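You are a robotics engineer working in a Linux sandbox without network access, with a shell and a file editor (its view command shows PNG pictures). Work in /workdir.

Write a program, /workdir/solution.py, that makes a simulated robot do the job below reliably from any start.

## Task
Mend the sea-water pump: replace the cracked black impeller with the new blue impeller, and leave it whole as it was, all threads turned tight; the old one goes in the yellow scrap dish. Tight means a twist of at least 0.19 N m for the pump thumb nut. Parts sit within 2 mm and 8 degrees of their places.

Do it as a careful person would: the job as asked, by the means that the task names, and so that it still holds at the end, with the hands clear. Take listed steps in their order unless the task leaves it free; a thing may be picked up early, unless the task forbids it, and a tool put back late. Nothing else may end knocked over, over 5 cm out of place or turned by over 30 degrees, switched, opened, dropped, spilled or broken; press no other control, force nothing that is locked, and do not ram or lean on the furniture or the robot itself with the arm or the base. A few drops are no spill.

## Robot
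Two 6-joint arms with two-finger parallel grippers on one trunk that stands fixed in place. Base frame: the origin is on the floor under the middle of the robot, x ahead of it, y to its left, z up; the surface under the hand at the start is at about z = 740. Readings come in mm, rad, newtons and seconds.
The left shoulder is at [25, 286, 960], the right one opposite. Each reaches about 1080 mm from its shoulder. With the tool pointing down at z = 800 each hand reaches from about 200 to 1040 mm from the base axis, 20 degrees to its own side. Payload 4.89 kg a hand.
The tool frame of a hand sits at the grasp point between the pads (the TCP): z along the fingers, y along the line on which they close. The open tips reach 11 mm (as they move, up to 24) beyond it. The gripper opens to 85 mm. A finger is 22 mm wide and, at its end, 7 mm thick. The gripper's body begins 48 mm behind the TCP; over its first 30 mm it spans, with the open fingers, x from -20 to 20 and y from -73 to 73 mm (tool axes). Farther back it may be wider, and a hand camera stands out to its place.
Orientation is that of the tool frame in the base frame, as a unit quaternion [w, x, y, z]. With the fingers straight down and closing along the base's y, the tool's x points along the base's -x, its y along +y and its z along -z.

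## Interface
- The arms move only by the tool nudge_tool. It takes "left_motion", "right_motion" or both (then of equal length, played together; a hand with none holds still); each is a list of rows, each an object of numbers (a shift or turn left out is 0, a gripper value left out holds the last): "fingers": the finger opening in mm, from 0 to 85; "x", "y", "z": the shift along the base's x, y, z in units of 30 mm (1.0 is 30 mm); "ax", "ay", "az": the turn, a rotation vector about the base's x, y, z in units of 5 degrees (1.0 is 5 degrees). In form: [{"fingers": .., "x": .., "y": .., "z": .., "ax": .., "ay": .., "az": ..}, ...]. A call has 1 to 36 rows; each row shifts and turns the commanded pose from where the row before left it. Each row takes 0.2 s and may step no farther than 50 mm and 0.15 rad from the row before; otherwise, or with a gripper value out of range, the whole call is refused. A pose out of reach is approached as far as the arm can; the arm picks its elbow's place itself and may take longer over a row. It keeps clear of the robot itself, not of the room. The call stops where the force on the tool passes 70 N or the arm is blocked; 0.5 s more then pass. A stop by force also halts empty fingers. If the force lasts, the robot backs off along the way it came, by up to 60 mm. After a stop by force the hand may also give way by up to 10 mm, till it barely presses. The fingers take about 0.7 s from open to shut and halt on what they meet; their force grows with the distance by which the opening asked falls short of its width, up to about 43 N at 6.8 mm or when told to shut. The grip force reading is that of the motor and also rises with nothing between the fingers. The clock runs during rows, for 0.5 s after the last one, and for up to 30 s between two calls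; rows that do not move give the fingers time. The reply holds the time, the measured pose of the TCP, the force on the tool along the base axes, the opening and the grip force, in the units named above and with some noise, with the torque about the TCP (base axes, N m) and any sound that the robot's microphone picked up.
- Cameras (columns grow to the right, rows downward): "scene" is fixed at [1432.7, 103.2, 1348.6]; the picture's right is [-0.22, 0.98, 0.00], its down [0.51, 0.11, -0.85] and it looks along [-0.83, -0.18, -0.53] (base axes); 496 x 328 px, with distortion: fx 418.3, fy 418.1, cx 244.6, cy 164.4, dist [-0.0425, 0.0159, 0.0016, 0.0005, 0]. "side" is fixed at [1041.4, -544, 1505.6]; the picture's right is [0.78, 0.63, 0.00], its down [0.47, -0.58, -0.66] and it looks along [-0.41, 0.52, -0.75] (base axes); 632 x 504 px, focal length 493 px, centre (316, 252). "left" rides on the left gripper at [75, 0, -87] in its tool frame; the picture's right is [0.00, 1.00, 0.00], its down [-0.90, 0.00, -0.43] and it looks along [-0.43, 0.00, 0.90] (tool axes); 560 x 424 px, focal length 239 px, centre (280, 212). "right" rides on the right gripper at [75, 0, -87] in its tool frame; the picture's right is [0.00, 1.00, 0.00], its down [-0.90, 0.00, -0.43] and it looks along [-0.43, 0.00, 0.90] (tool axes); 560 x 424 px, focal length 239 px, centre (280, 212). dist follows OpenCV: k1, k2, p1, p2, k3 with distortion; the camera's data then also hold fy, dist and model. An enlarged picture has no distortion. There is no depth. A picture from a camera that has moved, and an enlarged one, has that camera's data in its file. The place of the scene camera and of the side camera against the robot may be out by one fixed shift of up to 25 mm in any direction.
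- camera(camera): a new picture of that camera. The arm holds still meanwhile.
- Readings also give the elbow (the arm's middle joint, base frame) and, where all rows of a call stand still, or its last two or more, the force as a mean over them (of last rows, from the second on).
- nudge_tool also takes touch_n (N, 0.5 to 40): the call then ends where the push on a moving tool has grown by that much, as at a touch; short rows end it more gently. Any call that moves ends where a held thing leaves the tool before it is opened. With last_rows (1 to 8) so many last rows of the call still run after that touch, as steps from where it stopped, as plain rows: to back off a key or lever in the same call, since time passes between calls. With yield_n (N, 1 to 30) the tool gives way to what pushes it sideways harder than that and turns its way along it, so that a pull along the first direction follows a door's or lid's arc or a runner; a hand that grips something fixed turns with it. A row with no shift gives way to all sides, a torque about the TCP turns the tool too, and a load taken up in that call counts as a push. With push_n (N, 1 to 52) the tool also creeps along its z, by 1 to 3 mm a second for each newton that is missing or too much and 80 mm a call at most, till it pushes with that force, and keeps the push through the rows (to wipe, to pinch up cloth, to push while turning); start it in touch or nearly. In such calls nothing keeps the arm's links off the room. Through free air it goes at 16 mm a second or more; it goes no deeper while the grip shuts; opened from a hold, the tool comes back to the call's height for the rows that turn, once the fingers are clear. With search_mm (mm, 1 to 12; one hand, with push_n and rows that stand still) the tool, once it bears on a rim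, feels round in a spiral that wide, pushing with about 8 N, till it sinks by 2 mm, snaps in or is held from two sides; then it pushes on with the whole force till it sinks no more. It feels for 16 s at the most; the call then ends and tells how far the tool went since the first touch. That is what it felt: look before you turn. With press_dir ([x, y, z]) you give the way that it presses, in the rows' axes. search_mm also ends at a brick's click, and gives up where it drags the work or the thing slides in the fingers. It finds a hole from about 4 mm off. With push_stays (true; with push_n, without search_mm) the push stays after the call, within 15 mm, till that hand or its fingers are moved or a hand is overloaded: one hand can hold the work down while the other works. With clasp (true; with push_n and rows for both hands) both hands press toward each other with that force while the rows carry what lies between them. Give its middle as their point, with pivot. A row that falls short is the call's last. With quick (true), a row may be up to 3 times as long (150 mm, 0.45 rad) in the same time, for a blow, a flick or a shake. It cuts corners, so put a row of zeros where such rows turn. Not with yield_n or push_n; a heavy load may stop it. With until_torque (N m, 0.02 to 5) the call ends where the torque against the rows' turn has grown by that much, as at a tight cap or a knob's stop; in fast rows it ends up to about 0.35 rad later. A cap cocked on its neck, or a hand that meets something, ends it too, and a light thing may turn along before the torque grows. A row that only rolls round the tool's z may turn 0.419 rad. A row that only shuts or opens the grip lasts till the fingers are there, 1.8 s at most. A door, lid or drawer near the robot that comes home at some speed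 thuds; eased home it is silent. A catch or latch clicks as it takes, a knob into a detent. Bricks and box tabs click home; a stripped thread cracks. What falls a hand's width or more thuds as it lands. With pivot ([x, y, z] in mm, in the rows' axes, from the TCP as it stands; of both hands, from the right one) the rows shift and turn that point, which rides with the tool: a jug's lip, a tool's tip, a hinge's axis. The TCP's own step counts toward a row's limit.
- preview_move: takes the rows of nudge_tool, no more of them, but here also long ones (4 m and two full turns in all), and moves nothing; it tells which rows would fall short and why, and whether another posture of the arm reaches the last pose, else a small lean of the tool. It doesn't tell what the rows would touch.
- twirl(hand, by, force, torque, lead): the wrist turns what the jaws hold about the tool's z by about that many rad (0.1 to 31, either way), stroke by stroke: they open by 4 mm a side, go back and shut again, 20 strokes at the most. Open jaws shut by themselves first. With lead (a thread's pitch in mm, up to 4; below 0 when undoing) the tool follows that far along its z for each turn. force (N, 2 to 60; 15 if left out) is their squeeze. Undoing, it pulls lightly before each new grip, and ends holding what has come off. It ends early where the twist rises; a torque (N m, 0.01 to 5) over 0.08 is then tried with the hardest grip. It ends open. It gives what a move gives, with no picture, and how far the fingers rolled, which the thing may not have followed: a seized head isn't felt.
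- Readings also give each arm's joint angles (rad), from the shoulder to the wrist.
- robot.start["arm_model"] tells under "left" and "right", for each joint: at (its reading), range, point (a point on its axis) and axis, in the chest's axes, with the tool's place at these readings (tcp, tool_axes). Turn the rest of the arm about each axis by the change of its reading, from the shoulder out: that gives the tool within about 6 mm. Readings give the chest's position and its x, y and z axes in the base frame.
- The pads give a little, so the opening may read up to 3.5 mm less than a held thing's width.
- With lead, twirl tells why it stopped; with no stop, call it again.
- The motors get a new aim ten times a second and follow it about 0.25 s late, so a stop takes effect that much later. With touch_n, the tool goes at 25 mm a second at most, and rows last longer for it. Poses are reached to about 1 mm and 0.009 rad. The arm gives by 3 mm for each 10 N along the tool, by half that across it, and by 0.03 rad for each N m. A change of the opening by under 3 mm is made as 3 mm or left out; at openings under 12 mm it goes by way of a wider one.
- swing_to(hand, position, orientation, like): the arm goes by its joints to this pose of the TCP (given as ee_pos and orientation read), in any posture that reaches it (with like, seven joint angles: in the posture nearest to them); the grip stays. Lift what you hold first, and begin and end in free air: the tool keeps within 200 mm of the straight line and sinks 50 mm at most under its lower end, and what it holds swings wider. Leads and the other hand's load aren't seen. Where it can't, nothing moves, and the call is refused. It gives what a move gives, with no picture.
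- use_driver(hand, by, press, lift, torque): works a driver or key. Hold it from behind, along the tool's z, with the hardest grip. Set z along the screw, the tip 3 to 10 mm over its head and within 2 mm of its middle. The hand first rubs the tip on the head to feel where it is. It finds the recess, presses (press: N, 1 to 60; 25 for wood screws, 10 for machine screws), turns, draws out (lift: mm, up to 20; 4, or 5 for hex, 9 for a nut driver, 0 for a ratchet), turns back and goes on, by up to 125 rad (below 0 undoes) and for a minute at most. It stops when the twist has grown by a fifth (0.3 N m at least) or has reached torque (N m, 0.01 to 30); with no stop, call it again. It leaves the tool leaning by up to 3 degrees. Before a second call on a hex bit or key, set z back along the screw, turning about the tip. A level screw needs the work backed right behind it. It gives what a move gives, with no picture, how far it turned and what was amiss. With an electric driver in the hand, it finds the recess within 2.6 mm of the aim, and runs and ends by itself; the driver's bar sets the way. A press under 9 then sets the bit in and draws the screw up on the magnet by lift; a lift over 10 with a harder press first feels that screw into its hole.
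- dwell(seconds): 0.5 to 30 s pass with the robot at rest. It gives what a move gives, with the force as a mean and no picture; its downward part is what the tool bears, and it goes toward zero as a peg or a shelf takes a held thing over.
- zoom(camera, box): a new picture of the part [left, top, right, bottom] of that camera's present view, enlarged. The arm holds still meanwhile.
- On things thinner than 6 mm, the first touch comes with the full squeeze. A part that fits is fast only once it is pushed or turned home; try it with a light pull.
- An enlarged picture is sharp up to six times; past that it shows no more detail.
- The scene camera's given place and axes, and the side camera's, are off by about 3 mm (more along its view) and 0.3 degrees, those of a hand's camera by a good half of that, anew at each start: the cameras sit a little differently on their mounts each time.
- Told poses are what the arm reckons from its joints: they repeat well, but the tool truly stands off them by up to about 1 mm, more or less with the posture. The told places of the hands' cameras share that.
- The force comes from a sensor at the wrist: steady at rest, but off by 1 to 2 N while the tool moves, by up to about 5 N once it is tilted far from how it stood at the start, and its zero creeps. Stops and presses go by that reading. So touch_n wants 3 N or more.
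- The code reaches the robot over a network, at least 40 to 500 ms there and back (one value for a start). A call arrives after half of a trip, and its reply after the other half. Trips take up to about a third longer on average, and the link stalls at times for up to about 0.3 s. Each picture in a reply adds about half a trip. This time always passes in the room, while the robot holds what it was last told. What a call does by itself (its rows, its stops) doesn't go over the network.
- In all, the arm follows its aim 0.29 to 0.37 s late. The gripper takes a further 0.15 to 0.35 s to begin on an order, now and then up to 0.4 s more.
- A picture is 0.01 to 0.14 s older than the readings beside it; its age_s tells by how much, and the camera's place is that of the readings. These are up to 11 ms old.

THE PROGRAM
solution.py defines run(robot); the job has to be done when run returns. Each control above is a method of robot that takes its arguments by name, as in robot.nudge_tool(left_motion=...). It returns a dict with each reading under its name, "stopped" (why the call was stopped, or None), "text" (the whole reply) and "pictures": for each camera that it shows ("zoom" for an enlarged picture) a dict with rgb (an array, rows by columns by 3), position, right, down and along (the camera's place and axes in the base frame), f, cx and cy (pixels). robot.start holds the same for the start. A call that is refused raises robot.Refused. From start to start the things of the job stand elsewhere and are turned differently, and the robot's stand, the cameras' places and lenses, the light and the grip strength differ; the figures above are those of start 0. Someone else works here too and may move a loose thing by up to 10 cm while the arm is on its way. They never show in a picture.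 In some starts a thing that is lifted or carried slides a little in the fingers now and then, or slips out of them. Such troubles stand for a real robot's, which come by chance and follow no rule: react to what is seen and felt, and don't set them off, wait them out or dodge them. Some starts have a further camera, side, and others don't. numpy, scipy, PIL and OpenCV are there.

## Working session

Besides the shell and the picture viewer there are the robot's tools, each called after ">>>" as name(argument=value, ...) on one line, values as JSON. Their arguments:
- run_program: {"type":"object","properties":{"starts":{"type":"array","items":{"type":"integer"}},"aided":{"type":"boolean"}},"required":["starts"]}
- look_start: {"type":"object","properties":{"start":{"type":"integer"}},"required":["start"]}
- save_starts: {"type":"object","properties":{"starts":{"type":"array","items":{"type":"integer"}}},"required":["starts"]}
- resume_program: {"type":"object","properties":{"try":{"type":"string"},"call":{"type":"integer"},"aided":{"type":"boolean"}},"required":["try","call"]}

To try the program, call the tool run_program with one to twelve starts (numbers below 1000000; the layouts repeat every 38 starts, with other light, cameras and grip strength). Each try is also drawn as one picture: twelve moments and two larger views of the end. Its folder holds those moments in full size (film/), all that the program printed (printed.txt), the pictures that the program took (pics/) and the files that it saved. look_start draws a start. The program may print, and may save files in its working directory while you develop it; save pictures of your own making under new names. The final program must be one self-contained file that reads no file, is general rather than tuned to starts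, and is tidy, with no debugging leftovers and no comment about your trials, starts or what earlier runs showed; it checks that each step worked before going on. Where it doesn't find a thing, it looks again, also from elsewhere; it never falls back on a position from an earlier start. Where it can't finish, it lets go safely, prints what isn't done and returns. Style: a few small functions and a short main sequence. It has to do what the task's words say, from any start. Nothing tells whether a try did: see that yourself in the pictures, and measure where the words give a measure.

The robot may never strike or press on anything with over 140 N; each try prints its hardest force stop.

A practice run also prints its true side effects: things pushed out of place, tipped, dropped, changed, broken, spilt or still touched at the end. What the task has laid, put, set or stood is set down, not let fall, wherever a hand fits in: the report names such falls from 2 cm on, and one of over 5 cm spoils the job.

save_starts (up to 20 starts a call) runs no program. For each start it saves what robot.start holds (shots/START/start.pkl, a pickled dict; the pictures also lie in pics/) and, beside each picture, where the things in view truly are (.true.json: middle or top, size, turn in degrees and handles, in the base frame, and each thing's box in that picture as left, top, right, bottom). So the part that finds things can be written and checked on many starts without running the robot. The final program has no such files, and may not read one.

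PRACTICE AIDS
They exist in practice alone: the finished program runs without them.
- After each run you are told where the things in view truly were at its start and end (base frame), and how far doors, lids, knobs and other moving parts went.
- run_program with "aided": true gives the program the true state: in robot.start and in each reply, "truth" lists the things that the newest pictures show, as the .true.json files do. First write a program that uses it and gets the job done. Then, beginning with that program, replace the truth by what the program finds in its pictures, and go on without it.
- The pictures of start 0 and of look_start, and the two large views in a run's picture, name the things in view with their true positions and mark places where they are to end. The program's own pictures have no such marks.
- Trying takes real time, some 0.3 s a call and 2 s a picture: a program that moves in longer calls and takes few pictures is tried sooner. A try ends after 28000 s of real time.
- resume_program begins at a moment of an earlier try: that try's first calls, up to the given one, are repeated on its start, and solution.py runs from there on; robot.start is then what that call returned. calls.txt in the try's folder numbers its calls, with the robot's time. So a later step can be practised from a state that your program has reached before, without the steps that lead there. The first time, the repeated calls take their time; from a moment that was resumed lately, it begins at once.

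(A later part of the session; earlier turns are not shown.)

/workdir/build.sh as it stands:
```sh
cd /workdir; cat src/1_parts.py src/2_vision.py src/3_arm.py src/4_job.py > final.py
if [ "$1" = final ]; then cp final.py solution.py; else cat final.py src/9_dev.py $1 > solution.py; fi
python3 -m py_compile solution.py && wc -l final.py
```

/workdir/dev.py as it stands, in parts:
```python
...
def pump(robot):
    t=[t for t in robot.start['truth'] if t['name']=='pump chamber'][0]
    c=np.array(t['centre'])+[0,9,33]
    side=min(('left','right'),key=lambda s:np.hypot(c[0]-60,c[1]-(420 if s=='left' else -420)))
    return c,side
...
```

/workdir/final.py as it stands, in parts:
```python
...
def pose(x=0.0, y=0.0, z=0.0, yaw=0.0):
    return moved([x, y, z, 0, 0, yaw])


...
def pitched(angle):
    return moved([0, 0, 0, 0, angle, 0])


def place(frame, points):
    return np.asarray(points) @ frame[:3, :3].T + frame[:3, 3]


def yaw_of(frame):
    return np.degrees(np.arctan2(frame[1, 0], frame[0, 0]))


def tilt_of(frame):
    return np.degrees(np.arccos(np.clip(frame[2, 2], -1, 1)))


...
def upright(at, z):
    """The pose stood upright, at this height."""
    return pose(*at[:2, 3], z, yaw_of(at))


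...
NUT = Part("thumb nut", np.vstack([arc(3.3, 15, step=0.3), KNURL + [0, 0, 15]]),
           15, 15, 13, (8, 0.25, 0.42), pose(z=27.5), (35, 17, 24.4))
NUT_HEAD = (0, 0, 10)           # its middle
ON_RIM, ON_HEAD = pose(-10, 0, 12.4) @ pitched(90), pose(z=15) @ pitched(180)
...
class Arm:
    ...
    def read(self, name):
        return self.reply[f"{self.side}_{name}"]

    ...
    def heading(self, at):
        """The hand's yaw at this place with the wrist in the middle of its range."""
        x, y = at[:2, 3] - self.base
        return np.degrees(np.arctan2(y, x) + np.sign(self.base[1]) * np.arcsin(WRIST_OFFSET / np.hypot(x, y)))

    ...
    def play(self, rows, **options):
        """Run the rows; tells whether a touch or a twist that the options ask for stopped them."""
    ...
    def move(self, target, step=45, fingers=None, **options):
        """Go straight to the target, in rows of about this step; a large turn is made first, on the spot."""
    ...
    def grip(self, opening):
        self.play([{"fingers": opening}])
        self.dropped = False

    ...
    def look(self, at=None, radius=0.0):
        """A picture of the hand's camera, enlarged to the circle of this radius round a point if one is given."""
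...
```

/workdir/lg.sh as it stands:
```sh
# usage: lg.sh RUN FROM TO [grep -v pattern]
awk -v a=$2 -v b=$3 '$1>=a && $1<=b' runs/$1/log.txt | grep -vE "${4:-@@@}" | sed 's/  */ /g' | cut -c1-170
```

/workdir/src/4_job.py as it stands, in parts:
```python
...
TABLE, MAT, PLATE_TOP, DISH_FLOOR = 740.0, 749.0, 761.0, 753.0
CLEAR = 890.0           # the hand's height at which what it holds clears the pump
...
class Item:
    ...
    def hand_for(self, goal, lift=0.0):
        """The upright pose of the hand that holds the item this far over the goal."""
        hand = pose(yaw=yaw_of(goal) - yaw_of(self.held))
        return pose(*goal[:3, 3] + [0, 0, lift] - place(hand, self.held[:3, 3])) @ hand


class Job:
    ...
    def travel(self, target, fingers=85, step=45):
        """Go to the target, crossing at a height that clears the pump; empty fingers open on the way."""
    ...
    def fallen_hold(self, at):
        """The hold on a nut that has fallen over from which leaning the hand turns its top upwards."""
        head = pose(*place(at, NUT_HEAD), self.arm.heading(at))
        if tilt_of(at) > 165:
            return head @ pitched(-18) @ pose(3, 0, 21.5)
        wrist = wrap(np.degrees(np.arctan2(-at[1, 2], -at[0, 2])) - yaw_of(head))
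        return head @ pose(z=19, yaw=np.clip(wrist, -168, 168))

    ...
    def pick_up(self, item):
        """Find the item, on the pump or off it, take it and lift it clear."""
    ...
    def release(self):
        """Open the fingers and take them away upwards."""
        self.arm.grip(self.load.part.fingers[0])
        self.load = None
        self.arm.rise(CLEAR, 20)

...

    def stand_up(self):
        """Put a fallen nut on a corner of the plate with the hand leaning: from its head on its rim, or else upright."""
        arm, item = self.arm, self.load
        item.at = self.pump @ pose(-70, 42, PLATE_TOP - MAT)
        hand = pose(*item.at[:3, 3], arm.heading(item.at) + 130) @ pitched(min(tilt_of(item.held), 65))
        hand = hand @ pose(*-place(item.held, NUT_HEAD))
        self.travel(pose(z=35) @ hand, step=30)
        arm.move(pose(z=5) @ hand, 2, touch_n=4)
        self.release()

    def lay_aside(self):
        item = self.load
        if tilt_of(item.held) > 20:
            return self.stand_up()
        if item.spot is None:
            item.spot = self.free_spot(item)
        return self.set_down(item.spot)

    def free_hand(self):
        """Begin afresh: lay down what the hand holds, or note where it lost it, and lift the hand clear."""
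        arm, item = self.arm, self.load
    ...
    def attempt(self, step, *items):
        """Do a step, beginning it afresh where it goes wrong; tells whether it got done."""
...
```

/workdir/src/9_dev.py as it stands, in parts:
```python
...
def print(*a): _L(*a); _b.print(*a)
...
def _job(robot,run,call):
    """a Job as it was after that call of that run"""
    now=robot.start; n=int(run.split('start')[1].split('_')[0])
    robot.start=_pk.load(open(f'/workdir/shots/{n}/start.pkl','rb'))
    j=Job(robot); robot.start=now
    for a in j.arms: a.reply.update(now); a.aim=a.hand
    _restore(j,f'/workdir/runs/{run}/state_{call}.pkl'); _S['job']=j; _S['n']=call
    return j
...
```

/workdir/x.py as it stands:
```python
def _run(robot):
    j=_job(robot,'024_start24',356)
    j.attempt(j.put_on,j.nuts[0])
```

View /workdir/runs/025_start24/film.png

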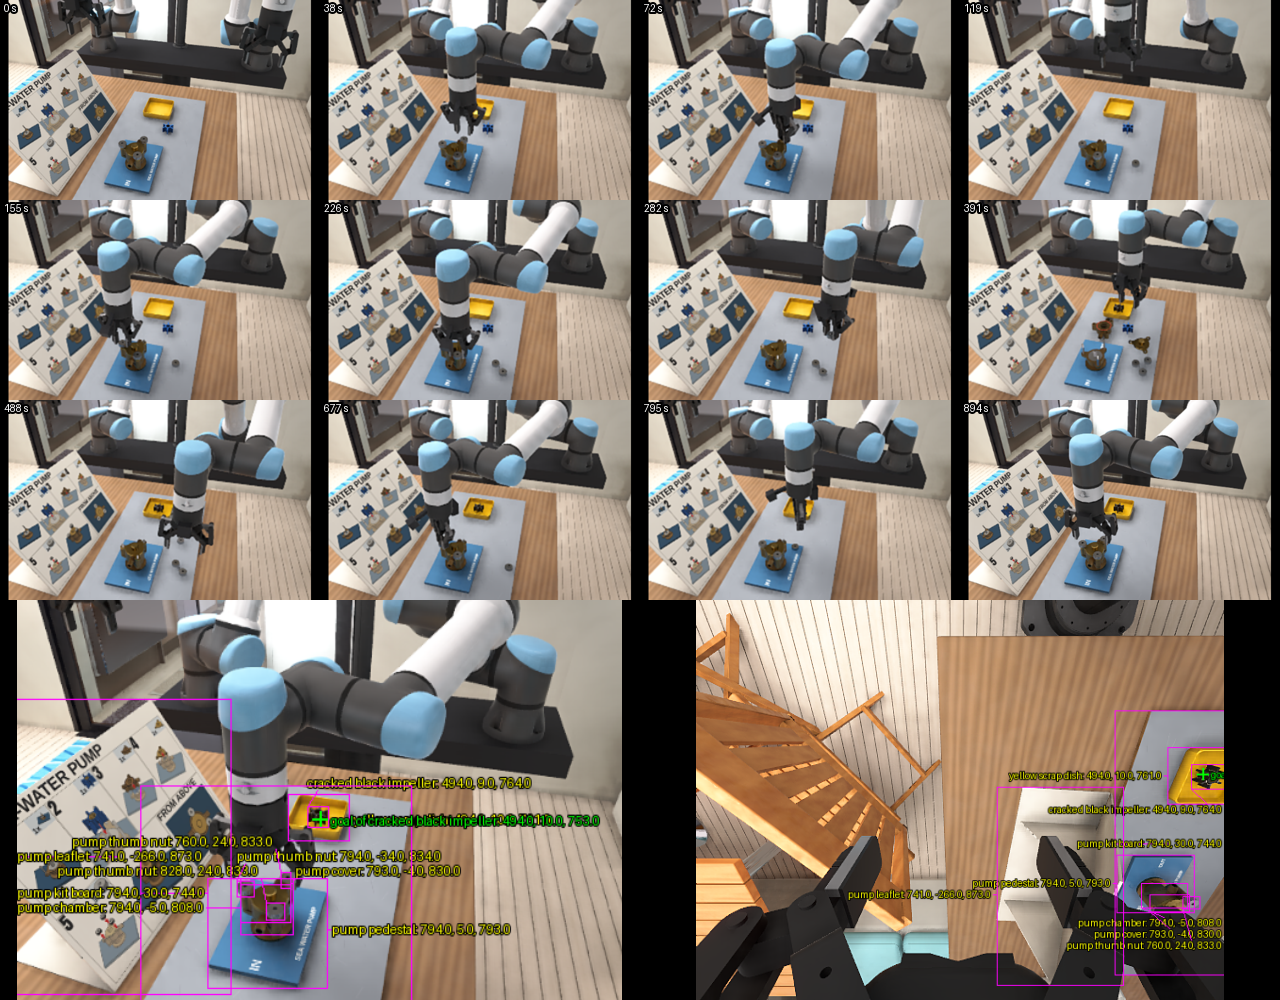

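```bash
cd /workdir && python3 - <<'E'
p='src/4_job.py'; s=open(p).read()
a=s.index('    def stand_up('); b=s.index('    def lay_aside(')
s=s[:a]+'''    def stand_up(self):
        """Stand a fallen nut on a corner of the plate by leaning the hand; one on its head gets a new grip half way."""
        arm, item = self.arm, self.load
        item.at = self.pump @ pose(-70, 42, PLATE_TOP - MAT)
        corner = pose(*item.at[:3, 3], arm.heading(item.at) + 130)
        self.travel(pose(z=80) @ corner, step=30)
        for half_way in (True, False) if tilt_of(item.held) > 125 else (False,):
            hand = corner @ pitched(min(tilt_of(item.held), 65)) @ pose(*-place(item.held, NUT_HEAD))
            arm.move(pose(z=28) @ hand)
            arm.move(pose(z=5) @ hand, 2, touch_n=4)
            if half_way:
                on_rim = corner @ pose(yaw=180) @ ON_RIM
                arm.grip(30)
                arm.move(pose(z=3) @ arm.aim)
                arm.move(self.fallen_hold(on_rim))
                arm.grip(NUT.fingers[1])
                item.held = np.linalg.inv(arm.hand) @ on_rim
        self.release()

'''+s[b:]
open(p,'w').write(s)
E
cat > x4.py <<'E'
def _true(j,name,near):
    j.travel(pose(*near[:2,3]+[0,0],960)); j.arm.look()
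    T=[t for t in j.arm.reply['truth'] if t['name']==name]
    return [(*map(int,t['centre']),int(t['tilt'])) for t in T]
def _drop(j,item,name,spot,h,tilt,rng):
    arm=j.arm
    if not j.attempt(j.pick_up,item): return False
    hand=item.hand_for(spot@pose(yaw=yaw_of(item.held)+arm.heading(spot)+rng.uniform(-150,150)),h)
    j.travel(upright(hand,CLEAR),step=30); arm.move(hand@pitched(tilt))
    try: arm.play([{'z':.5,'fingers':min(85,arm.read('width')+8)},{'z':.5},{'z':.3}])
    except Trouble: pass
    arm.dropped=True; j.free_hand(); arm.dropped=False
    print('DROP',name,h,round(tilt),spot[:2,3].round(),_true(j,name,spot))
    return True
def _recover(j,item):
    def again(item): j.pick_up(item); j.lay_aside()
    n=_S['n']; ok=j.attempt(again,item); print('RECOVERED' if ok else 'FAILED',n,_S['n'])
    return ok
def _run(robot):
    j=_job(robot,RUN,CALL); rng=np.random.default_rng(SEED)
    live=list(j.nuts)
    for k in range(N):
        if not live: break
        nut=live[k%len(live)]
        spot=pose(*nut.spot[:2,3]+rng.uniform(-25,25,2),MAT) if rng.random()<.7 else j.pump@pose(*rng.uniform([-90,40],[0,85]))
        try:
            if not (_drop(j,nut,'pump thumb nut',spot,int(rng.uniform(70,110)),rng.uniform(15,50),rng) and _recover(j,nut)): live.remove(nut)
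        except Trouble as e: print('X',e); j.free_hand()
E
grep -h "attempt put_on new" runs/024_start{18,20,21,23,26,28,29}/log.txt; (echo "RUN,CALL,SEED,N='024_start18',176,1,12"; cat x4.py) > x.py; ls runs/024_start18 | grep state | tr '\n' ' '
```

```text
 174  368.6 > attempt put_on new impeller
 185  378.6 > attempt put_on new impeller
 176  419.4 > attempt put_on new impeller
 176  428.3 > attempt put_on new impeller
 172  393.9 > attempt put_on new impeller
 174  384.3 > attempt put_on new impeller
 176  393.9 > attempt put_on new impeller
state_104.pkl state_112.pkl state_12.pkl state_123.pkl state_131.pkl state_14.pkl state_142.pkl state_150.pkl state_163.pkl state_174.pkl state_184.pkl state_198.pkl state_206.pkl state_219.pkl state_227.pkl state_240.pkl state_248.pkl state_283.pkl state_291.pkl state_325.pkl state_333.pkl state_368.pkl state_38.pkl state_384.pkl state_4.pkl state_400.pkl state_416.pkl state_419.pkl state_420.pkl state_46.pkl state_70.pkl state_78.pkl 
```

```bash
cd /workdir && (echo "RUN,CALL,SEED,N='024_start18',240,1,14"; cat x4.py) > x.py; sh build.sh x.py
```

```text
980 final.py
```

>>> resume_program(try="024_start18", call=240, aided=true)

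```text
start 18: the program ran to its end; ended at 647 s after 125 calls; force stops 0; side effects: none; picture: runs/026_start18/film.png
truly, at the start (base frame, mm): new blue impeller middle [659.0, 41.0, 760.0], turned 81.0 degrees; pump chamber middle [795.0, -104.0, 808.0], turned 180.0 degrees; pump cover middle [795.0, -104.0, 830.0], turned 180.0 degrees; pump thumb nut middle [795.0, -134.0, 833.0], turned 180.0 degrees; pump thumb nut middle [829.0, -76.0, 833.0], turned 180.0 degrees; pump thumb nut middle [761.0, -76.0, 833.0], turned 180.0 degrees; yellow scrap dish inside top [495.0, -90.0, 753.0], turned 180.0 degrees; pump leaflet middle [791.0, -372.0, 873.0], turned 178.0 degrees; yellow scrap dish middle [495.0, -90.0, 761.0], turned 180.0 degrees
truly, at the end (base frame, mm): new blue impeller middle [796.0, -95.0, 806.0], turned 60.0 degrees; pump chamber middle [796.0, -105.0, 808.0], turned 180.0 degrees; pump cover middle [795.0, -105.0, 830.0], turned -180.0 degrees; pump thumb nut middle [726.0, 30.0, 756.0], turned 137.0 degrees; pump thumb nut middle [807.0, 30.0, 756.0], turned 77.0 degrees; pump thumb nut middle [806.0, 75.0, 756.0], turned 72.0 degrees; cracked black impeller middle [499.0, -85.0, 764.0], turned -179.0 degrees; yellow scrap dish inside top [498.0, -85.0, 753.0], turned -180.0 degrees; pump kit board middle [795.0, -70.0, 744.0], turned 180.0 degrees; pump pedestal middle [795.0, -95.0, 793.0], turned 180.0 degrees; yellow scrap dish middle [498.0, -85.0, 761.0], turned -180.0 degrees; pump leaflet middle [791.0, -372.0, 873.0], turned 178.0 degrees
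DROP pump thumb nut 107 26 [788.  13.] [(727, 31, 756, 0), (809, 30, 756, 0), (759, 28, 756, 180)]
Trouble: the thumb nut has fallen over.
RECOVERED 254 291
DROP pump thumb nut 71 41 [743. -31.] [(736, -39, 768, 0), (809, 31, 756, 0), (766, 30, 756, 0)]
RECOVERED 306 322
DROP pump thumb nut 88 20 [822.  21.] [(726, 30, 756, 0), (824, 26, 756, 0), (766, 30, 756, 0)]
RECOVERED 336 352
~~~~~~^^^^^^^^^^^^^^^^^^^^^^^^^^^^^^^^^^^^^^^^^^^^
  File "solution.py", line 1051, in g
    r=fn(**k); _S['n']+=1; _S['t']=r.get('time_s',_S['t'])
           ~~~~~~~~~~~~^^
Refused: row 1 steps farther than a row can; nothing moved
```

```bash
cd /workdir; tail -22 runs/026_start18/log.txt | cut -c1-170; grep -n "dish" runs/026_start18/log.txt | cut -c1-120
```

```text
    j.travel(pose(*near[:2,3]+[0,0],960)); j.arm.look()
    ~~~~~~~~^^^^^^^^^^^^^^^^^^^^^^^^^^^^^
  File "solution.py", line 490, in travel
    arm.move(target, step, fingers)
    ~~~~~~~~^^^^^^^^^^^^^^^^^^^^^^^
  File "solution.py", line 394, in move
    return self.play(rows, **options)
           ~~~~~~~~~^^^^^^^^^^^^^^^^^
  File "solution.py", line 1078, in _play2
    return _play(self,rows,**o)
  File "solution.py", line 372, in play
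    self.reply.update(self.robot.nudge_tool(**{f"{self.side}_motion": rows}, **options))
                      ~~~~~~~~~~~~~~~~~~~~~^^^^^^^^^^^^^^^^^^^^^^^^^^^^^^^^^^^^^^^^^^^^
  File "solution.py", line 1051, in g
    r=fn(**k); _S['n']+=1; _S['t']=r.get('time_s',_S['t'])
           ~~~~~~~~~~~~^^
Refused: row 1 steps farther than a row can; nothing moved

10:   0    0.0    TRUE yellow scrap dish (495, -90, 761, 180, 0)
74: 267  502.5        TRUE yellow scrap dish (497, -88, 766, -180, 5)
77: 268  503.9        TRUE yellow scrap dish (497, -87, 761, 180, 0)
87: 273  513.7        TRUE yellow scrap dish (498, -85, 761, -180, 0)
```

```bash
cd /workdir && sh lg.sh 026_start18 246 292 'lift_off|> pick|> put_on|fallen_hold' | cut -c1-150
```

```text
 246 469.6 . r 7 {'touch_n': 6} [767.0, 30.3, 776.1] y14.8 F[-0.4, -0.4, 0.3] T0.01 w34.8 g0.1 e[0.3,-0.2,-0.4] s4 
 247 471.7 . r 1 [17] [766.9, 30.3, 776.0] y14.8 F[-0.3, -0.5, 0.3] T0.02 w24.8 g45.7 e[0.2,-0.2,-0.5] s0 
 247 471.7 < grasp None 
 248 473.4 . r 5 [766.8, 30.1, 890.0] y14.8 F[-0.6, -0.4, -0.5] T-0.02 w24.8 g45.8 e[0.1,-0.4,0.0] s23 
 248 473.4 TRUE pump thumb nut (766, 30, 870, 107, 1)
 248 473.4 < pick_up None held <-0.1 -0.0 -27.0 y-0.1 t0.3>
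 249 474.8 . r 3 [787.4, 13.0, 889.4] y-1.3 F[-0.8, -0.4, -0.1] T0.0 w24.8 g45.6 e[-0.6,0.0,-0.6] s9 
 249 474.8 TRUE pump thumb nut (787, 13, 870, 91, 1)
 250 476.2 . r 4 [786.5, 12.5, 885.5] y-1.3 F[-0.4, 0.1, -0.2] T0.01 w24.8 g45.9 e[-1.5,-0.5,2.5] s2 ['right hand out of reach, approached as far as t
 250 476.2 TRUE pump thumb nut (781, 12, 867, 91, 16)
 251 477.9 . r 3 [32.8] [785.0, 11.1, 899.9] y-1.3 F[-0.6, 0.0, 0.2] T0.01 w33.6 g0.0 e[-1.5,-1.4,-24.6] s15 ['right hand out of reach, approached as 
 251 477.9 TRUE pump thumb nut (759, 28, 756, -119, 180)
 252 478.9 . r 1 [35] [785.0, 11.1, 899.9] y-1.3 F[-0.6, 0.1, -0.1] T0.01 w33.6 g0.0 e[0.0,0.0,0.0] s0 
 252 478.9 TRUE pump thumb nut (727, 31, 756, 104, 0)
 252 478.9 TRUE pump thumb nut (809, 30, 756, 99, 0)
 253 480.6 . r 2 [85] [787.0, 12.9, 960.0] y0.0 F[-0.5, -0.5, 0.1] T-0.01 w84.8 g0.1 e[-1.0,-0.1,-0.0] s30 
 254 480.6 DROP pump thumb nut 107 26 [788. 13.] [(727, 31, 756, 0), (809, 30, 756, 0), (759, 28, 756, 180)]
 254 480.6 > attempt again thumb nut0
 254 480.6 > find thumb nut <777.6 11.3 749.0 y-1.3>
 255 482.1 . r 2 [85] [796.9, 11.7, 890.0] y0.0 F[-0.6, -0.1, -0.2] T0.0 w84.8 g0.1 e[-0.7,0.4,0.0] s35 
 256 482.1 loose thumb nut (749.00) [777.61 11.29] (<759.7 28.3 764.0 y-176.2 t180.0> 0.88) 0.4s
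 257 483.7 . r 1 [85] [779.4, 27.8, 889.8] y-0.1 F[-0.7, -0.5, 0.3] T0.01 w84.8 g0.0 e[-0.3,-0.5,-0.2] s25 
 258 483.7 loose thumb nut (749.00) [759.75 28.33] (<759.5 28.4 764.0 y-176.3 t180.0> 0.90) 0.4s
 258 483.7 < find <759.5 28.4 764.0 y3.7 t180.0> 
 258 483.7 > grasp thumb nut0 <759.5 28.4 764.0 y3.7 t180.0>
 259 486.2 . r 3 [35] [746.9, 23.5, 890.3] y23.5 F[-0.5, -0.5, 0.0] T0.0 w35.2 g0.0 e[-0.6,0.3,0.3] s11 
 260 487.9 . r 3 [35] [746.8, 24.1, 804.3] y23.5 F[-1.2, -0.2, -0.3] T-0.01 w35.2 g0.0 e[-0.7,0.9,0.4] s29 
 261 490.0 . r 7 {'touch_n': 6} [756.3, 26.2, 775.1] y23.6 F[-1.1, -0.4, -0.4] T0.01 w35.2 g0.0 e[0.3,-0.7,-0.3] s4 
 262 492.2 . r 1 [17] [757.3, 26.4, 775.7] y23.5 F[-1.1, -0.2, -0.2] T0.0 w24.8 g45.5 e[1.3,-0.5,0.3] s0 
 262 492.2 TRUE pump thumb nut (761, 27, 757, -117, 179)
 262 492.2 < grasp None 
 263 493.9 . r 5 [756.3, 25.7, 889.1] y23.5 F[-0.7, -0.5, -0.5] T0.0 w24.8 g45.9 e[0.3,-1.2,-0.9] s23 
 263 493.9 TRUE pump thumb nut (754, 25, 870, -116, 162)
 263 493.9 Trouble: the thumb nut has fallen over.
 263 493.9 > lay_aside
 263 493.9 > stand_up
 264 496.4 . r 9 [726.3, -54.5, 890.1] y148.6 F[-0.2, -0.4, 0.0] T0.01 w24.8 g45.8 e[0.4,-0.9,0.1] s29 
 264 496.4 TRUE pump thumb nut (728, -56, 871, 9, 162)
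 265 497.5 . r 2 [726.7, -54.1, 840.7] y148.5 F[-0.9, -0.7, 0.4] T0.0 w24.8 g46.1 e[0.8,-0.5,-0.3] s25 
 265 497.5 TRUE pump thumb nut (729, -56, 822, 9, 162)
 266 500.0 . r 9 [709.8, -44.7, 798.0] y148.3 F[0.1, -2.4, -0.2] T0.24 w24.4 g44.8 e[2.0,-2.0,3.5] s6 ['the right forearm leant on something, up to 29
 266 500.0 TRUE pump thumb nut (725, -54, 791, 50, 97)
 267 502.5 . r 12 {'touch_n': 4} [712.9, -42.0, 797.4] y145.8 F[-0.8, -1.9, 0.2] T0.24 w24.4 g45.2 STOP the arm was blocked (forearm on somethin ['the
 267 502.5 TRUE pump thumb nut (727, 31, 756, 104, 0)
 267 502.5 TRUE pump thumb nut (809, 31, 756, 99, 0)
 267 502.5 TRUE pump thumb nut (729, -52, 791, 51, 96)
 267 502.5 TRUE yellow scrap dish (497, -88, 766, -180, 5)
 268 503.9 . r 1 [30] [713.0, -41.1, 797.8] y145.8 F[-0.5, -2.0, 0.4] T0.23 w30.4 g0.2 e[0.1,0.9,0.4] s0 ['the right forearm leant on something, up to
 268 503.9 TRUE pump thumb nut (716, -42, 768, 112, 0)
 268 503.9 TRUE yellow scrap dish (497, -87, 761, 180, 0)
 269 504.8 . r 1 [713.0, -41.4, 799.2] y146.0 F[-0.2, -2.1, 0.4] T0.23 w30.4 g0.1 e[0.1,0.6,-1.2] s3 ['the right forearm leant on something, up to 45 
 270 507.3 . r 9 [724.5, -54.0, 786.5] y149.3 F[-0.7, -0.3, 0.7] T0.02 w30.4 g0.0 e[-1.4,-0.4,-5.9] s2 ['the right forearm leant on something, up to 3
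 270 507.3 TRUE pump thumb nut (714, -44, 768, 113, 0)
 271 508.6 . r 1 [17] [725.2, -54.1, 786.2] y149.3 F[-0.5, -0.4, 0.2] T0.01 w17.2 g0.0 e[-0.7,-0.5,-6.2] s0 ['hardest press of base, trunk or arm so f
 271 508.6 TRUE pump thumb nut (707, -43, 768, 92, 0)
 272 511.1 . r 9 [716.2, -50.2, 794.5] y149.3 F[0.2, -2.2, 0.5] T0.22 w17.2 g0.0 e[0.8,-2.0,0.5] s1 ['the right forearm leant on something, up to 42 N
 273 513.7 . r 12 {'touch_n': 4} [718.7, -47.2, 807.9] y146.8 F[-0.3, -2.1, 0.1] T0.21 w17.2 g0.1 STOP the arm was blocked (forearm on somethin ['the 
 273 513.7 TRUE yellow scrap dish (498, -85, 761, -180, 0)
 274 515.2 . r 1 [35] [718.7, -47.3, 807.9] y146.8 F[-0.2, -2.2, 0.5] T0.21 w35.2 g0.1 e[0.0,-0.1,0.0] s0 ['hardest press of base, trunk or arm so far
 275 517.8 . r 9 [718.5, -47.2, 890.2] y146.6 F[-0.6, 0.0, 0.0] T-0.03 w35.2 g0.0 e[-0.2,0.0,0.2] s9 ['hardest press of base, trunk or arm so far: 66 
 275 517.8 < stand_up None 
 275 517.8 > find thumb nut <725.9 -53.6 761.0 y0.1>
 276 520.2 . r 8 [85] [746.4, -54.0, 889.8] y-0.2 F[-0.8, -0.6, 0.0] T0.0 w85.2 g0.0 e[0.5,-0.4,-0.2] s28 ['hardest press of base, trunk or arm so far
 277 520.2 loose thumb nut (761.00) [725.92 -53.64] (<707.4 -43.3 761.0 y0.0> 0.89) 0.5s
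 278 521.8 . r 1 [85] [727.4, -43.5, 889.6] y-0.1 F[-0.4, -0.5, 0.4] T-0.01 w85.2 g0.0 e[0.0,-0.2,-0.4] s21 ['hardest press of base, trunk or arm so f
 279 521.8 loose thumb nut (749.00 761.00) [707.38 -43.28] (<707.6 -43.1 761.0 y0.1> 0.95) 1.4s
 279 521.8 < find <707.6 -43.1 761.0 y0.1> 
 279 521.8 > grasp thumb nut0 <707.6 -43.1 761.0 y0.1>
 280 525.1 . r 5 [35] [707.7, -43.5, 889.5] y75.0 F[-0.3, -0.7, -0.1] T0.0 w35.2 g0.1 e[0.1,-0.4,-0.5] s20 ['hardest press of base, trunk or arm so fa
 281 526.3 . r 2 [35] [708.2, -43.0, 818.4] y74.9 F[-0.6, 0.0, 0.6] T0.0 w35.2 g0.1 e[0.6,0.1,-0.1] s36 ['hardest press of base, trunk or arm so far: 
 282 526.3 match thumb nut r 4 (<707.1 -43.5 761.0 y0.1> 0.90) 0.1s
 283 528.7 . r 7 {'touch_n': 6} [707.8, -43.1, 788.0] y74.9 F[-0.8, -0.8, 0.7] T0.01 w35.2 g0.0 e[0.2,0.0,-0.5] s4 ['hardest press of base, trunk or a
 284 530.8 . r 1 [17] [707.9, -43.0, 788.1] y74.9 F[-0.6, -0.7, 0.5] T0.01 w24.0 g45.2 e[0.3,0.1,-0.4] s0 ['hardest press of base, trunk or arm so far
 284 530.8 < grasp None 
 285 533.3 . r 5 [708.0, -43.1, 889.4] y74.9 F[-0.4, -0.6, -0.4] T-0.01 w24.0 g45.9 e[0.4,0.0,-0.6] s20 ['hardest press of base, trunk or arm so far: 
 285 533.3 TRUE pump thumb nut (708, -43, 870, 91, 0)
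 285 533.3 < pick_up None held <-0.1 0.0 -27.1 y0.2 t0.2>
 285 533.3 > lay_aside
 285 533.3 > set_down <765.5 30.8 749.0 y0.1>
 286 535.4 . r 7 [765.6, 30.7, 889.0] y15.3 F[-0.6, -0.6, -0.4] T-0.01 w24.0 g45.4 e[0.0,-0.1,-1.0] s23 ['hardest press of base, trunk or arm so far: 
 286 535.4 TRUE pump thumb nut (727, 31, 756, 104, 0)
 286 535.4 TRUE pump thumb nut (809, 31, 756, 99, 0)
 286 535.4 TRUE pump thumb nut (766, 30, 869, 31, 0)
 287 536.8 . r 3 [765.8, 31.0, 810.5] y14.8 F[-0.7, -0.4, 0.1] T-0.01 w24.0 g45.7 e[0.2,0.2,-0.6] s26 ['hardest press of base, trunk or arm so far: 66
 287 536.8 TRUE pump thumb nut (766, 30, 791, 30, 0)
 288 538.7 . r 6 {'touch_n': 5} [766.2, 31.0, 784.8] y14.8 F[-0.3, -0.3, 0.1] T0.0 w24.0 g46.3 e[0.6,0.2,-1.3] s4 ['hardest press of base, trunk or ar
 288 538.7 TRUE pump thumb nut (766, 30, 765, 30, 0)
 288 538.7 > lower <765.5 30.8 749.0 y15.1> 10 4
 289 540.9 . r 11 {'touch_n': 4} [765.8, 30.9, 776.6] y14.8 F[-0.3, -0.5, 1.0] T0.0 w24.0 g46.2 STOP the force on the tool changed by as much ['hardes
 289 540.9 TRUE pump thumb nut (766, 30, 757, 30, 0)
 289 540.9 < lower 0.50 
 290 542.1 . r 1 [35] [765.8, 30.9, 776.6] y14.8 F[-0.5, -0.5, 0.4] T0.0 w35.2 g0.0 e[0.0,0.0,0.0] s0 ['hardest press of base, trunk or arm so far: 66
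 291 544.1 . r 6 [765.9, 30.7, 889.5] y14.8 F[-0.6, -0.6, -0.1] T-0.02 w35.2 g0.0 e[0.1,-0.2,-0.5] s19 ['hardest press of base, trunk or arm so far: 6
 291 544.1 < set_down None 
 291 544.1 RECOVERED 254 291
 291 544.1 > attempt pick_up thumb nut1
 291 544.1 > find thumb nut <727.3 30.9 749.0 y12.4>
 292 545.8 . r 2 [85] [747.4, 30.4, 889.7] y0.5 F[-0.1, -0.4, 0.1] T0.01 w85.2 g0.1 e[0.1,-0.5,-0.3] s9 ['hardest press of base, trunk or arm so far: 
```

```bash
cd /workdir && cat build.sh && cat src/1_parts.py src/2_vision.py
```

```text
cd /workdir; cat src/1_parts.py src/2_vision.py src/3_arm.py src/4_job.py > final.py
if [ "$1" = final ]; then cp final.py solution.py; else cat final.py src/9_dev.py $1 > solution.py; fi
python3 -m py_compile solution.py && wc -l final.py
"""Replace the impeller of the sea-water pump.

One arm takes off the thumb nuts, the cover and the chamber, swaps the impeller
and builds the pump up again. Things are found by fitting their outlines to the
pictures of that arm's hand camera. Lengths are in mm and angles in degrees,
unless said otherwise; a pose is a 4 x 4 matrix in the base frame.
"""
from dataclasses import dataclass, field, replace
from itertools import chain, product

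import cv2
import numpy as np
from scipy.optimize import least_squares
from scipy.spatial.distance import cdist
from scipy.spatial.transform import Rotation


class Trouble(Exception):
    """A step did not work."""


# ---------------------------------------------------------------- geometry

def pose(x=0.0, y=0.0, z=0.0, yaw=0.0):
    return moved([x, y, z, 0, 0, yaw])


def moved(step):
    """The pose for a shift and a rotation vector."""
    out = np.eye(4)
    out[:3, :3] = Rotation.from_rotvec(step[3:], degrees=True).as_matrix()
    out[:3, 3] = step[:3]
    return out


def pitched(angle):
    return moved([0, 0, 0, 0, angle, 0])


def place(frame, points):
    return np.asarray(points) @ frame[:3, :3].T + frame[:3, 3]


def yaw_of(frame):
    return np.degrees(np.arctan2(frame[1, 0], frame[0, 0]))


def tilt_of(frame):
    return np.degrees(np.arccos(np.clip(frame[2, 2], -1, 1)))


def wrap(angle, period=360.0):
    return (angle + period / 2) % period - period / 2


def turned_like(at, yaw, period):
    """The pose turned by whole periods till it is nearest to this yaw."""
    return at @ pose(yaw=period * round(wrap(yaw - yaw_of(at)) / period))


def upright(at, z):
    """The pose stood upright, at this height."""
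    return pose(*at[:2, 3], z, yaw_of(at))


def apart(a, b):
    """The level distance between two poses."""
    return np.linalg.norm(a[:2, 3] - b[:2, 3])


# ---------------------------------------------------------------- the parts
# An outline is an array of short pieces of edge, each given by its two ends.

def pieces(points):
    return np.stack([points[:-1], points[1:]], 1)


def arc(radius, z, x=0.0, span=(0, 360), step=0.8):
    a = np.radians(np.linspace(*span, max(2, int(np.radians(np.ptp(span)) * radius / step)) + 1))
    return pieces(np.c_[x + radius * np.cos(a), radius * np.sin(a), np.full(len(a), z)])


def line(start, end, step=0.8):
    return pieces(np.linspace(start, end, max(1, round(np.linalg.norm(np.subtract(end, start)) / step)) + 1))


def around(angles, *edges):
    """The edges, repeated at these angles round the z axis."""
    return np.vstack([place(pose(yaw=angle), np.vstack(edges)) for angle in angles])


@dataclass(eq=False)
class Part:
    """A kind of thing. Its origin is the middle of its foot."""
    name: str
    outline: np.ndarray
    face: float                 # the height of the face that shows most of the outline
    period: float               # the turn after which it looks the same
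    radius: float
    colour: tuple               # a ring on that face, and the least and most share of blue on it
    hold: np.ndarray = None     # the hand's pose on it
    fingers: tuple = None       # the opening to go round it, the one asked to hold it, and its width
    keyed: bool = False         # whether it has to go back turned just as it was
    soft: bool = False
    tumbles: tuple = ()         # how it looks when it has fallen over, and its pose then

    @property
    def turn(self):
        """The turn after which it fits the same."""
        return 360 if self.keyed else self.period


STUDS = (150, 270, 30)          # their directions from the pump's axis
STUD_CIRCLE = 39.0
KNURL = around(range(0, 360, 15), line((11.66, 0, 0), (12.36, 1.05, 0), 0.6), line((12.36, -1.05, 0), (11.66, 0, 0), 0.6),
               arc(12.41, 0, span=(5.5, 9.5)))
NUT = Part("thumb nut", np.vstack([arc(3.3, 15, step=0.3), KNURL + [0, 0, 15]]),
           15, 15, 13, (8, 0.25, 0.42), pose(z=27.5), (35, 17, 24.4))
NUT_HEAD = (0, 0, 10)           # its middle
ON_RIM, ON_HEAD = pose(-10, 0, 12.4) @ pitched(90), pose(z=15) @ pitched(180)
NUT_SIDE = np.vstack([
    *(arc(radius, z, span=(105, 255), step=0.6) for radius, z in ((7, 0.5), (7, 5.1), (12.1, 5.2), (12.1, 15))),
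    around((90, 270), line((7, 0, 0.5), (7, 0, 4.5), 0.25), line((12.3, 0, 6), (12.3, 0, 14), 0.3)),
    around(range(120, 241, 10), line((12.2, 0, 6), (12.2, 0, 14), 1.5))])
NUT_FOOT = np.vstack([arc(3.3, 0.8, step=0.3), arc(7, 0.5, step=0.3), KNURL + [0, 0, 5.2]])
NUT.tumbles = ((replace(NUT, outline=place(ON_RIM, NUT_SIDE), face=19, period=360, colour=(4, 0.25, 0.42)), ON_RIM),
               (replace(NUT, outline=place(ON_HEAD, NUT_FOOT), face=12), ON_HEAD))
COVER = Part("cover", np.vstack([
    arc(9, 18.85), arc(10.5, 17.35),
    around(STUDS, arc(8, 4.4, 39, (-100, 100)), arc(4.47, 5, 39), arc(3.4, 3.9, 39), arc(27.85, 5, span=(20, 100)))]),
    5, 120, 47, (22, 0, 0.29), pose(z=33), (33, 13, 20.8), keyed=True)
CHAMBER = Part("chamber", np.vstack([
    arc(12.9, 25.4, step=1.2), arc(24.95, 25.9, step=2), arc(26.8, 25.9, step=1.2),
    around(STUDS, arc(8, 25.3, 39, (-100, 100)), arc(4.4, 26, 39), arc(3.4, 24.75, 39),
           arc(28.5, 25.2, span=(20, 100), step=2))]),
    26, 120, 57, (19, 0, 0.29), pose(0, -9.4, 24.5), (85, 60, 75.6), keyed=True)
VANES = np.vstack([
    arc(7.73, 22),
    around(range(0, 360, 60), arc(10.54, 22, span=(11, 49)), arc(2.2, 22, 19.88, (-120, 120), 0.6),
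           line((11, -1.5, 22), (17.5, -1.5, 22)), line((11, 1.5, 22), (17.5, 1.5, 22)))])
OLD_IMPELLER = Part("old impeller", VANES, 22, 60, 22, (9.1, 0, 0.42), pose(z=28.5, yaw=90), (52, 36, 44.1))
NEW_IMPELLER = Part("new impeller", VANES, 22, 60, 22, (9.1, 0.42, 1), pose(z=28, yaw=90), (52, 39, 44.1), soft=True)
PLATE = Part("pump", around((0, 180), line((94.5, -68, 12), (94.5, 68, 12), 3), line((93, 69.4, 12), (-93, 69.4, 12), 3)),
             12, 180, 118, (62, 0.39, 1))
DISH = Part("scrap dish", around(range(0, 360, 90), *(line((x, -42, 25), (x, 42, 25), 2) for x in (52, 55))),
            25, 90, 75, (30, 0, 0.23))


# ---------------------------------------------------------------- vision

class View:
    """A picture of a hand camera, with the camera's corrected pose."""

    def __init__(self, picture, mount):
        self.rgb = picture["rgb"].astype(np.float32)
        self.f = picture["f"]
        self.centre = np.array([picture["cx"], picture["cy"]]) - 0.5
        self.told = np.eye(4)
        self.told[:3] = np.column_stack([picture[k] for k in ("right", "down", "along", "position")])
        self.camera = self.told @ mount
        self.slopes, self.grain = slopes(self.rgb)

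    def project(self, points, camera=None):
        camera = self.camera if camera is None else camera
        seen = (points - camera[:3, 3]) @ camera[:3, :3]
        return self.centre + self.f * seen[..., :2] / np.maximum(seen[..., 2:], 1)

    def top_view(self, centre, z, half, pixel):
        """The level square round centre as seen from above (rows: y, columns: x), and its points."""
        steps = np.arange(-half, half + pixel / 2, pixel)
        points = np.stack(np.broadcast_arrays(centre[0] + steps, centre[1] + steps[:, None], z), -1)
        shrink = pixel * self.f / np.linalg.norm(self.camera[:3, 3] - [*centre[:2], z])
        smooth = cv2.GaussianBlur(self.rgb, (0, 0), 0.4 * shrink) if shrink > 1 else self.rgb
        return sample(smooth, self.project(points), np.nan), points


def sample(image, pixels, outside=0.0):
    return cv2.remap(image, pixels.astype(np.float32), None, cv2.INTER_LINEAR, borderValue=(outside,) * 4)


def slopes(rgb):
    """The colour gradients along columns and rows, and the size of those that are only grain."""
    smooth = cv2.GaussianBlur(np.sqrt(rgb + 10), (0, 0), 1.0)
    gx, gy = (cv2.Sobel(smooth, cv2.CV_32F, dx, 1 - dx, scale=1 / 8) for dx in (1, 0))
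    grain = np.nanpercentile(np.sqrt((gx ** 2 + gy ** 2).sum(-1)), 30)
    return (np.nan_to_num(gx), np.nan_to_num(gy)), max(grain, 0.01)


def candidates(view, part, z, centre, radius, count):
    """The poses, with the foot at z and within radius of centre, where the part's outline matches best."""
    pixel = max(part.radius / 60, min(radius / 100, part.radius / 14), 0.4)
    ray = view.camera[:3, 3] - [*centre, z + part.face]
    yaws = np.arange(0, part.period, np.degrees(2 * pixel / part.radius))
    outlines = np.array([place(pose(z=-part.face, yaw=yaw), part.outline) for yaw in yaws])
    outlines = (outlines[..., :2] - outlines[..., 2:] * ray[:2] / ray[2]) / pixel       # as they show on the face
    half = int(np.abs(outlines).max()) + 2
    top, points = view.top_view(centre, z + part.face, radius + half * pixel, pixel)
    if np.isnan(top).mean() > 0.98:
        return []
    (gx, gy), grain = slopes(top)
    power = (gx ** 2 + gy ** 2).sum(-1) + (4 * grain) ** 2
    directions = np.dstack([(gy ** 2 - gx ** 2).sum(-1) / power, -2 * (gx * gy).sum(-1) / power])
    scores = []
    for outline in outlines:
        columns, rows = np.round(outline.mean(1)).astype(int).T + half
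        twice = 2 * np.angle((outline[:, 1] - outline[:, 0]) @ [1, 1j])
        stencil = np.zeros((2 * half + 1, 2 * half + 1, 2), np.float32)
        np.add.at(stencil, (rows, columns), np.c_[np.cos(twice), np.sin(twice)])
        scores.append(cv2.matchTemplate(directions, stencil, cv2.TM_CCORR))
    best, turn = np.max(scores, 0), yaws[np.argmax(scores, 0)]
    points = points[half:-half, half:-half]
    found = []
    for _ in range(count):
        peak = np.unravel_index(best.argmax(), best.shape)
        found.append(pose(*points[peak][:2], z, turn[peak]))
        best[np.linalg.norm(points - points[peak], axis=-1) < max(3 * pixel + 1, radius / 10)] = -np.inf
    return found


def edges_near(view, part, at, reach):
    """For each piece of the outline: its normal in the picture, the nearest edge along it, and that edge's weight."""
    ends = view.project(place(at, part.outline))
    pixels, along = ends.mean(1), ends[:, 1] - ends[:, 0]
    along /= np.linalg.norm(along, axis=1, keepdims=True) + 1e-9
    normal = along[:, ::-1] * [1, -1]
    steps = np.arange(-np.ceil(2 * reach) - 1, np.ceil(2 * reach) + 2) / 2
    gx, gy = (sample(g, pixels[:, None] + steps[:, None] * normal[:, None]) for g in view.slopes)
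    across, lengthwise = (np.linalg.norm(gx * d[:, :1, None] + gy * d[:, 1:, None], axis=-1) for d in (normal, along))
    before, here, after = across[:, :-2], across[:, 1:-1], across[:, 2:]
    clear = np.maximum(here - 1.5 * lengthwise[:, 1:-1], 0) * (here >= before) * (here > after)
    weight = clear ** 2 / (clear ** 2 + (2.5 * view.grain) ** 2)
    peak = np.arange(len(pixels)), (clear * np.exp(-(steps[1:-1] / reach) ** 2)).argmax(1)
    shift = (before - after)[peak] / np.minimum((before - 2 * here + after)[peak], -1e-9) / 4
    return normal, pixels + (steps[1:-1][peak[1]] + np.clip(shift, -0.3, 0.3))[:, None] * normal, weight[peak]


def fit(view, part, guess, spread):
    """Move the guess till the outline lies on the picture's edges; gives the pose and the share that does.

    spread tells how far the guess may be off in each of its shifts and turns; 0 holds one fixed.
    """
    def pixels(step):
        return view.project(place(guess @ moved(step), middles))

    middles = part.outline.mean(1)
    per_mm = view.f / np.linalg.norm(guess[:3, 3] - view.camera[:3, 3])
    step, prior = np.zeros(6), np.diag(1 / np.maximum(spread, 1e-4) ** 2)
    for reach in (max(1.5, part.radius / 25), max(1.1, part.radius / 50), 1.1, 0.8, 0.6, 0.4, 0.4):
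        reach = max(reach * per_mm, 1 + reach)
        normal, edge, weight = edges_near(view, part, guess @ moved(step), reach)
        here = pixels(step)
        rates = np.column_stack([((pixels(step + 0.01 * unit) - here) * normal).sum(1) / 0.01 for unit in np.eye(6)])
        start, gap = step, ((edge - here) * normal).sum(1)
        for _ in range(6):
            miss = gap - rates @ (step - start)
            trust = weight * 100 / len(gap) / (miss ** 2 + (0.3 * reach) ** 2)
            step = step + np.linalg.solve(rates.T * trust @ rates + prior, rates.T @ (trust * miss) - prior @ step)
    at = guess @ moved(step)
    _, edge, weight = edges_near(view, part, at, reach)
    return at, float(np.mean(weight * (np.linalg.norm(edge - pixels(step), axis=1) < 0.6 * reach)))


def blue_share(rgb):
    return rgb[..., 2] / (rgb.sum(-1) + 1)


def has_colour(view, part, at):
    ring, least, most = part.colour
    shares = blue_share(sample(view.rgb, view.project(place(at, arc(ring, part.face)[:, 0]))[None], np.nan))
    return np.mean((shares >= least) & (shares <= most)) > 0.4


LEVEL = (3, 3, 0, 0, 0, 5)
UPRIGHT = (3, 3, 3, 0, 0, 5)
GRIPPED = (2, 2, 1, 1.5, 1.5, 3)
ASKEW = (3, 3, 6, 10, 10, 5)
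LEANS = [pose(yaw=way) @ pitched(tilt) @ pose(yaw=-way) for tilt in (15, 30, 48) for way in range(0, 360, 45)]


def ranked(view, part, guesses, spread):
    """The fits from these guesses that have the part's colour, the best first."""
    fits = [fit(view, part, guess, spread) for guess in guesses]
    return sorted((found for found in fits if has_colour(view, part, found[0])), key=lambda found: -found[1])


def match(view, part, levels, centre, radius, spread=LEVEL):
    """The best fit of the part, standing at one of the levels near centre, and the share of it that shows."""
    guesses = [guess for z in levels for guess in candidates(view, part, z, centre, radius, 4)]
    return (ranked(view, part, guesses, spread) + [(None, 0.0)])[0]


def match_loose(view, part, levels, centre, radius):
    """As match, for a part that may also have fallen over or lean on something."""
    looks = [(part, np.eye(4)), *part.tumbles]
    fits = [(*match(view, look, levels, centre, radius), rest) for look, rest in looks]
    for look, rest in looks if max(found[1] for found in fits) < 0.6 else []:
        guesses = [guess @ pose(z=look.face) @ lean @ pose(z=-look.face)
                   for guess in candidates(view, look, levels[0] + 6, centre, radius, 2) for lean in LEANS]
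        fits += [(at, share - 0.1, rest) for at, share in ranked(view, look, guesses, ASKEW)]
    at, share, rest = max(fits, key=lambda found: found[1])
    return at if at is None else at @ rest, share
```

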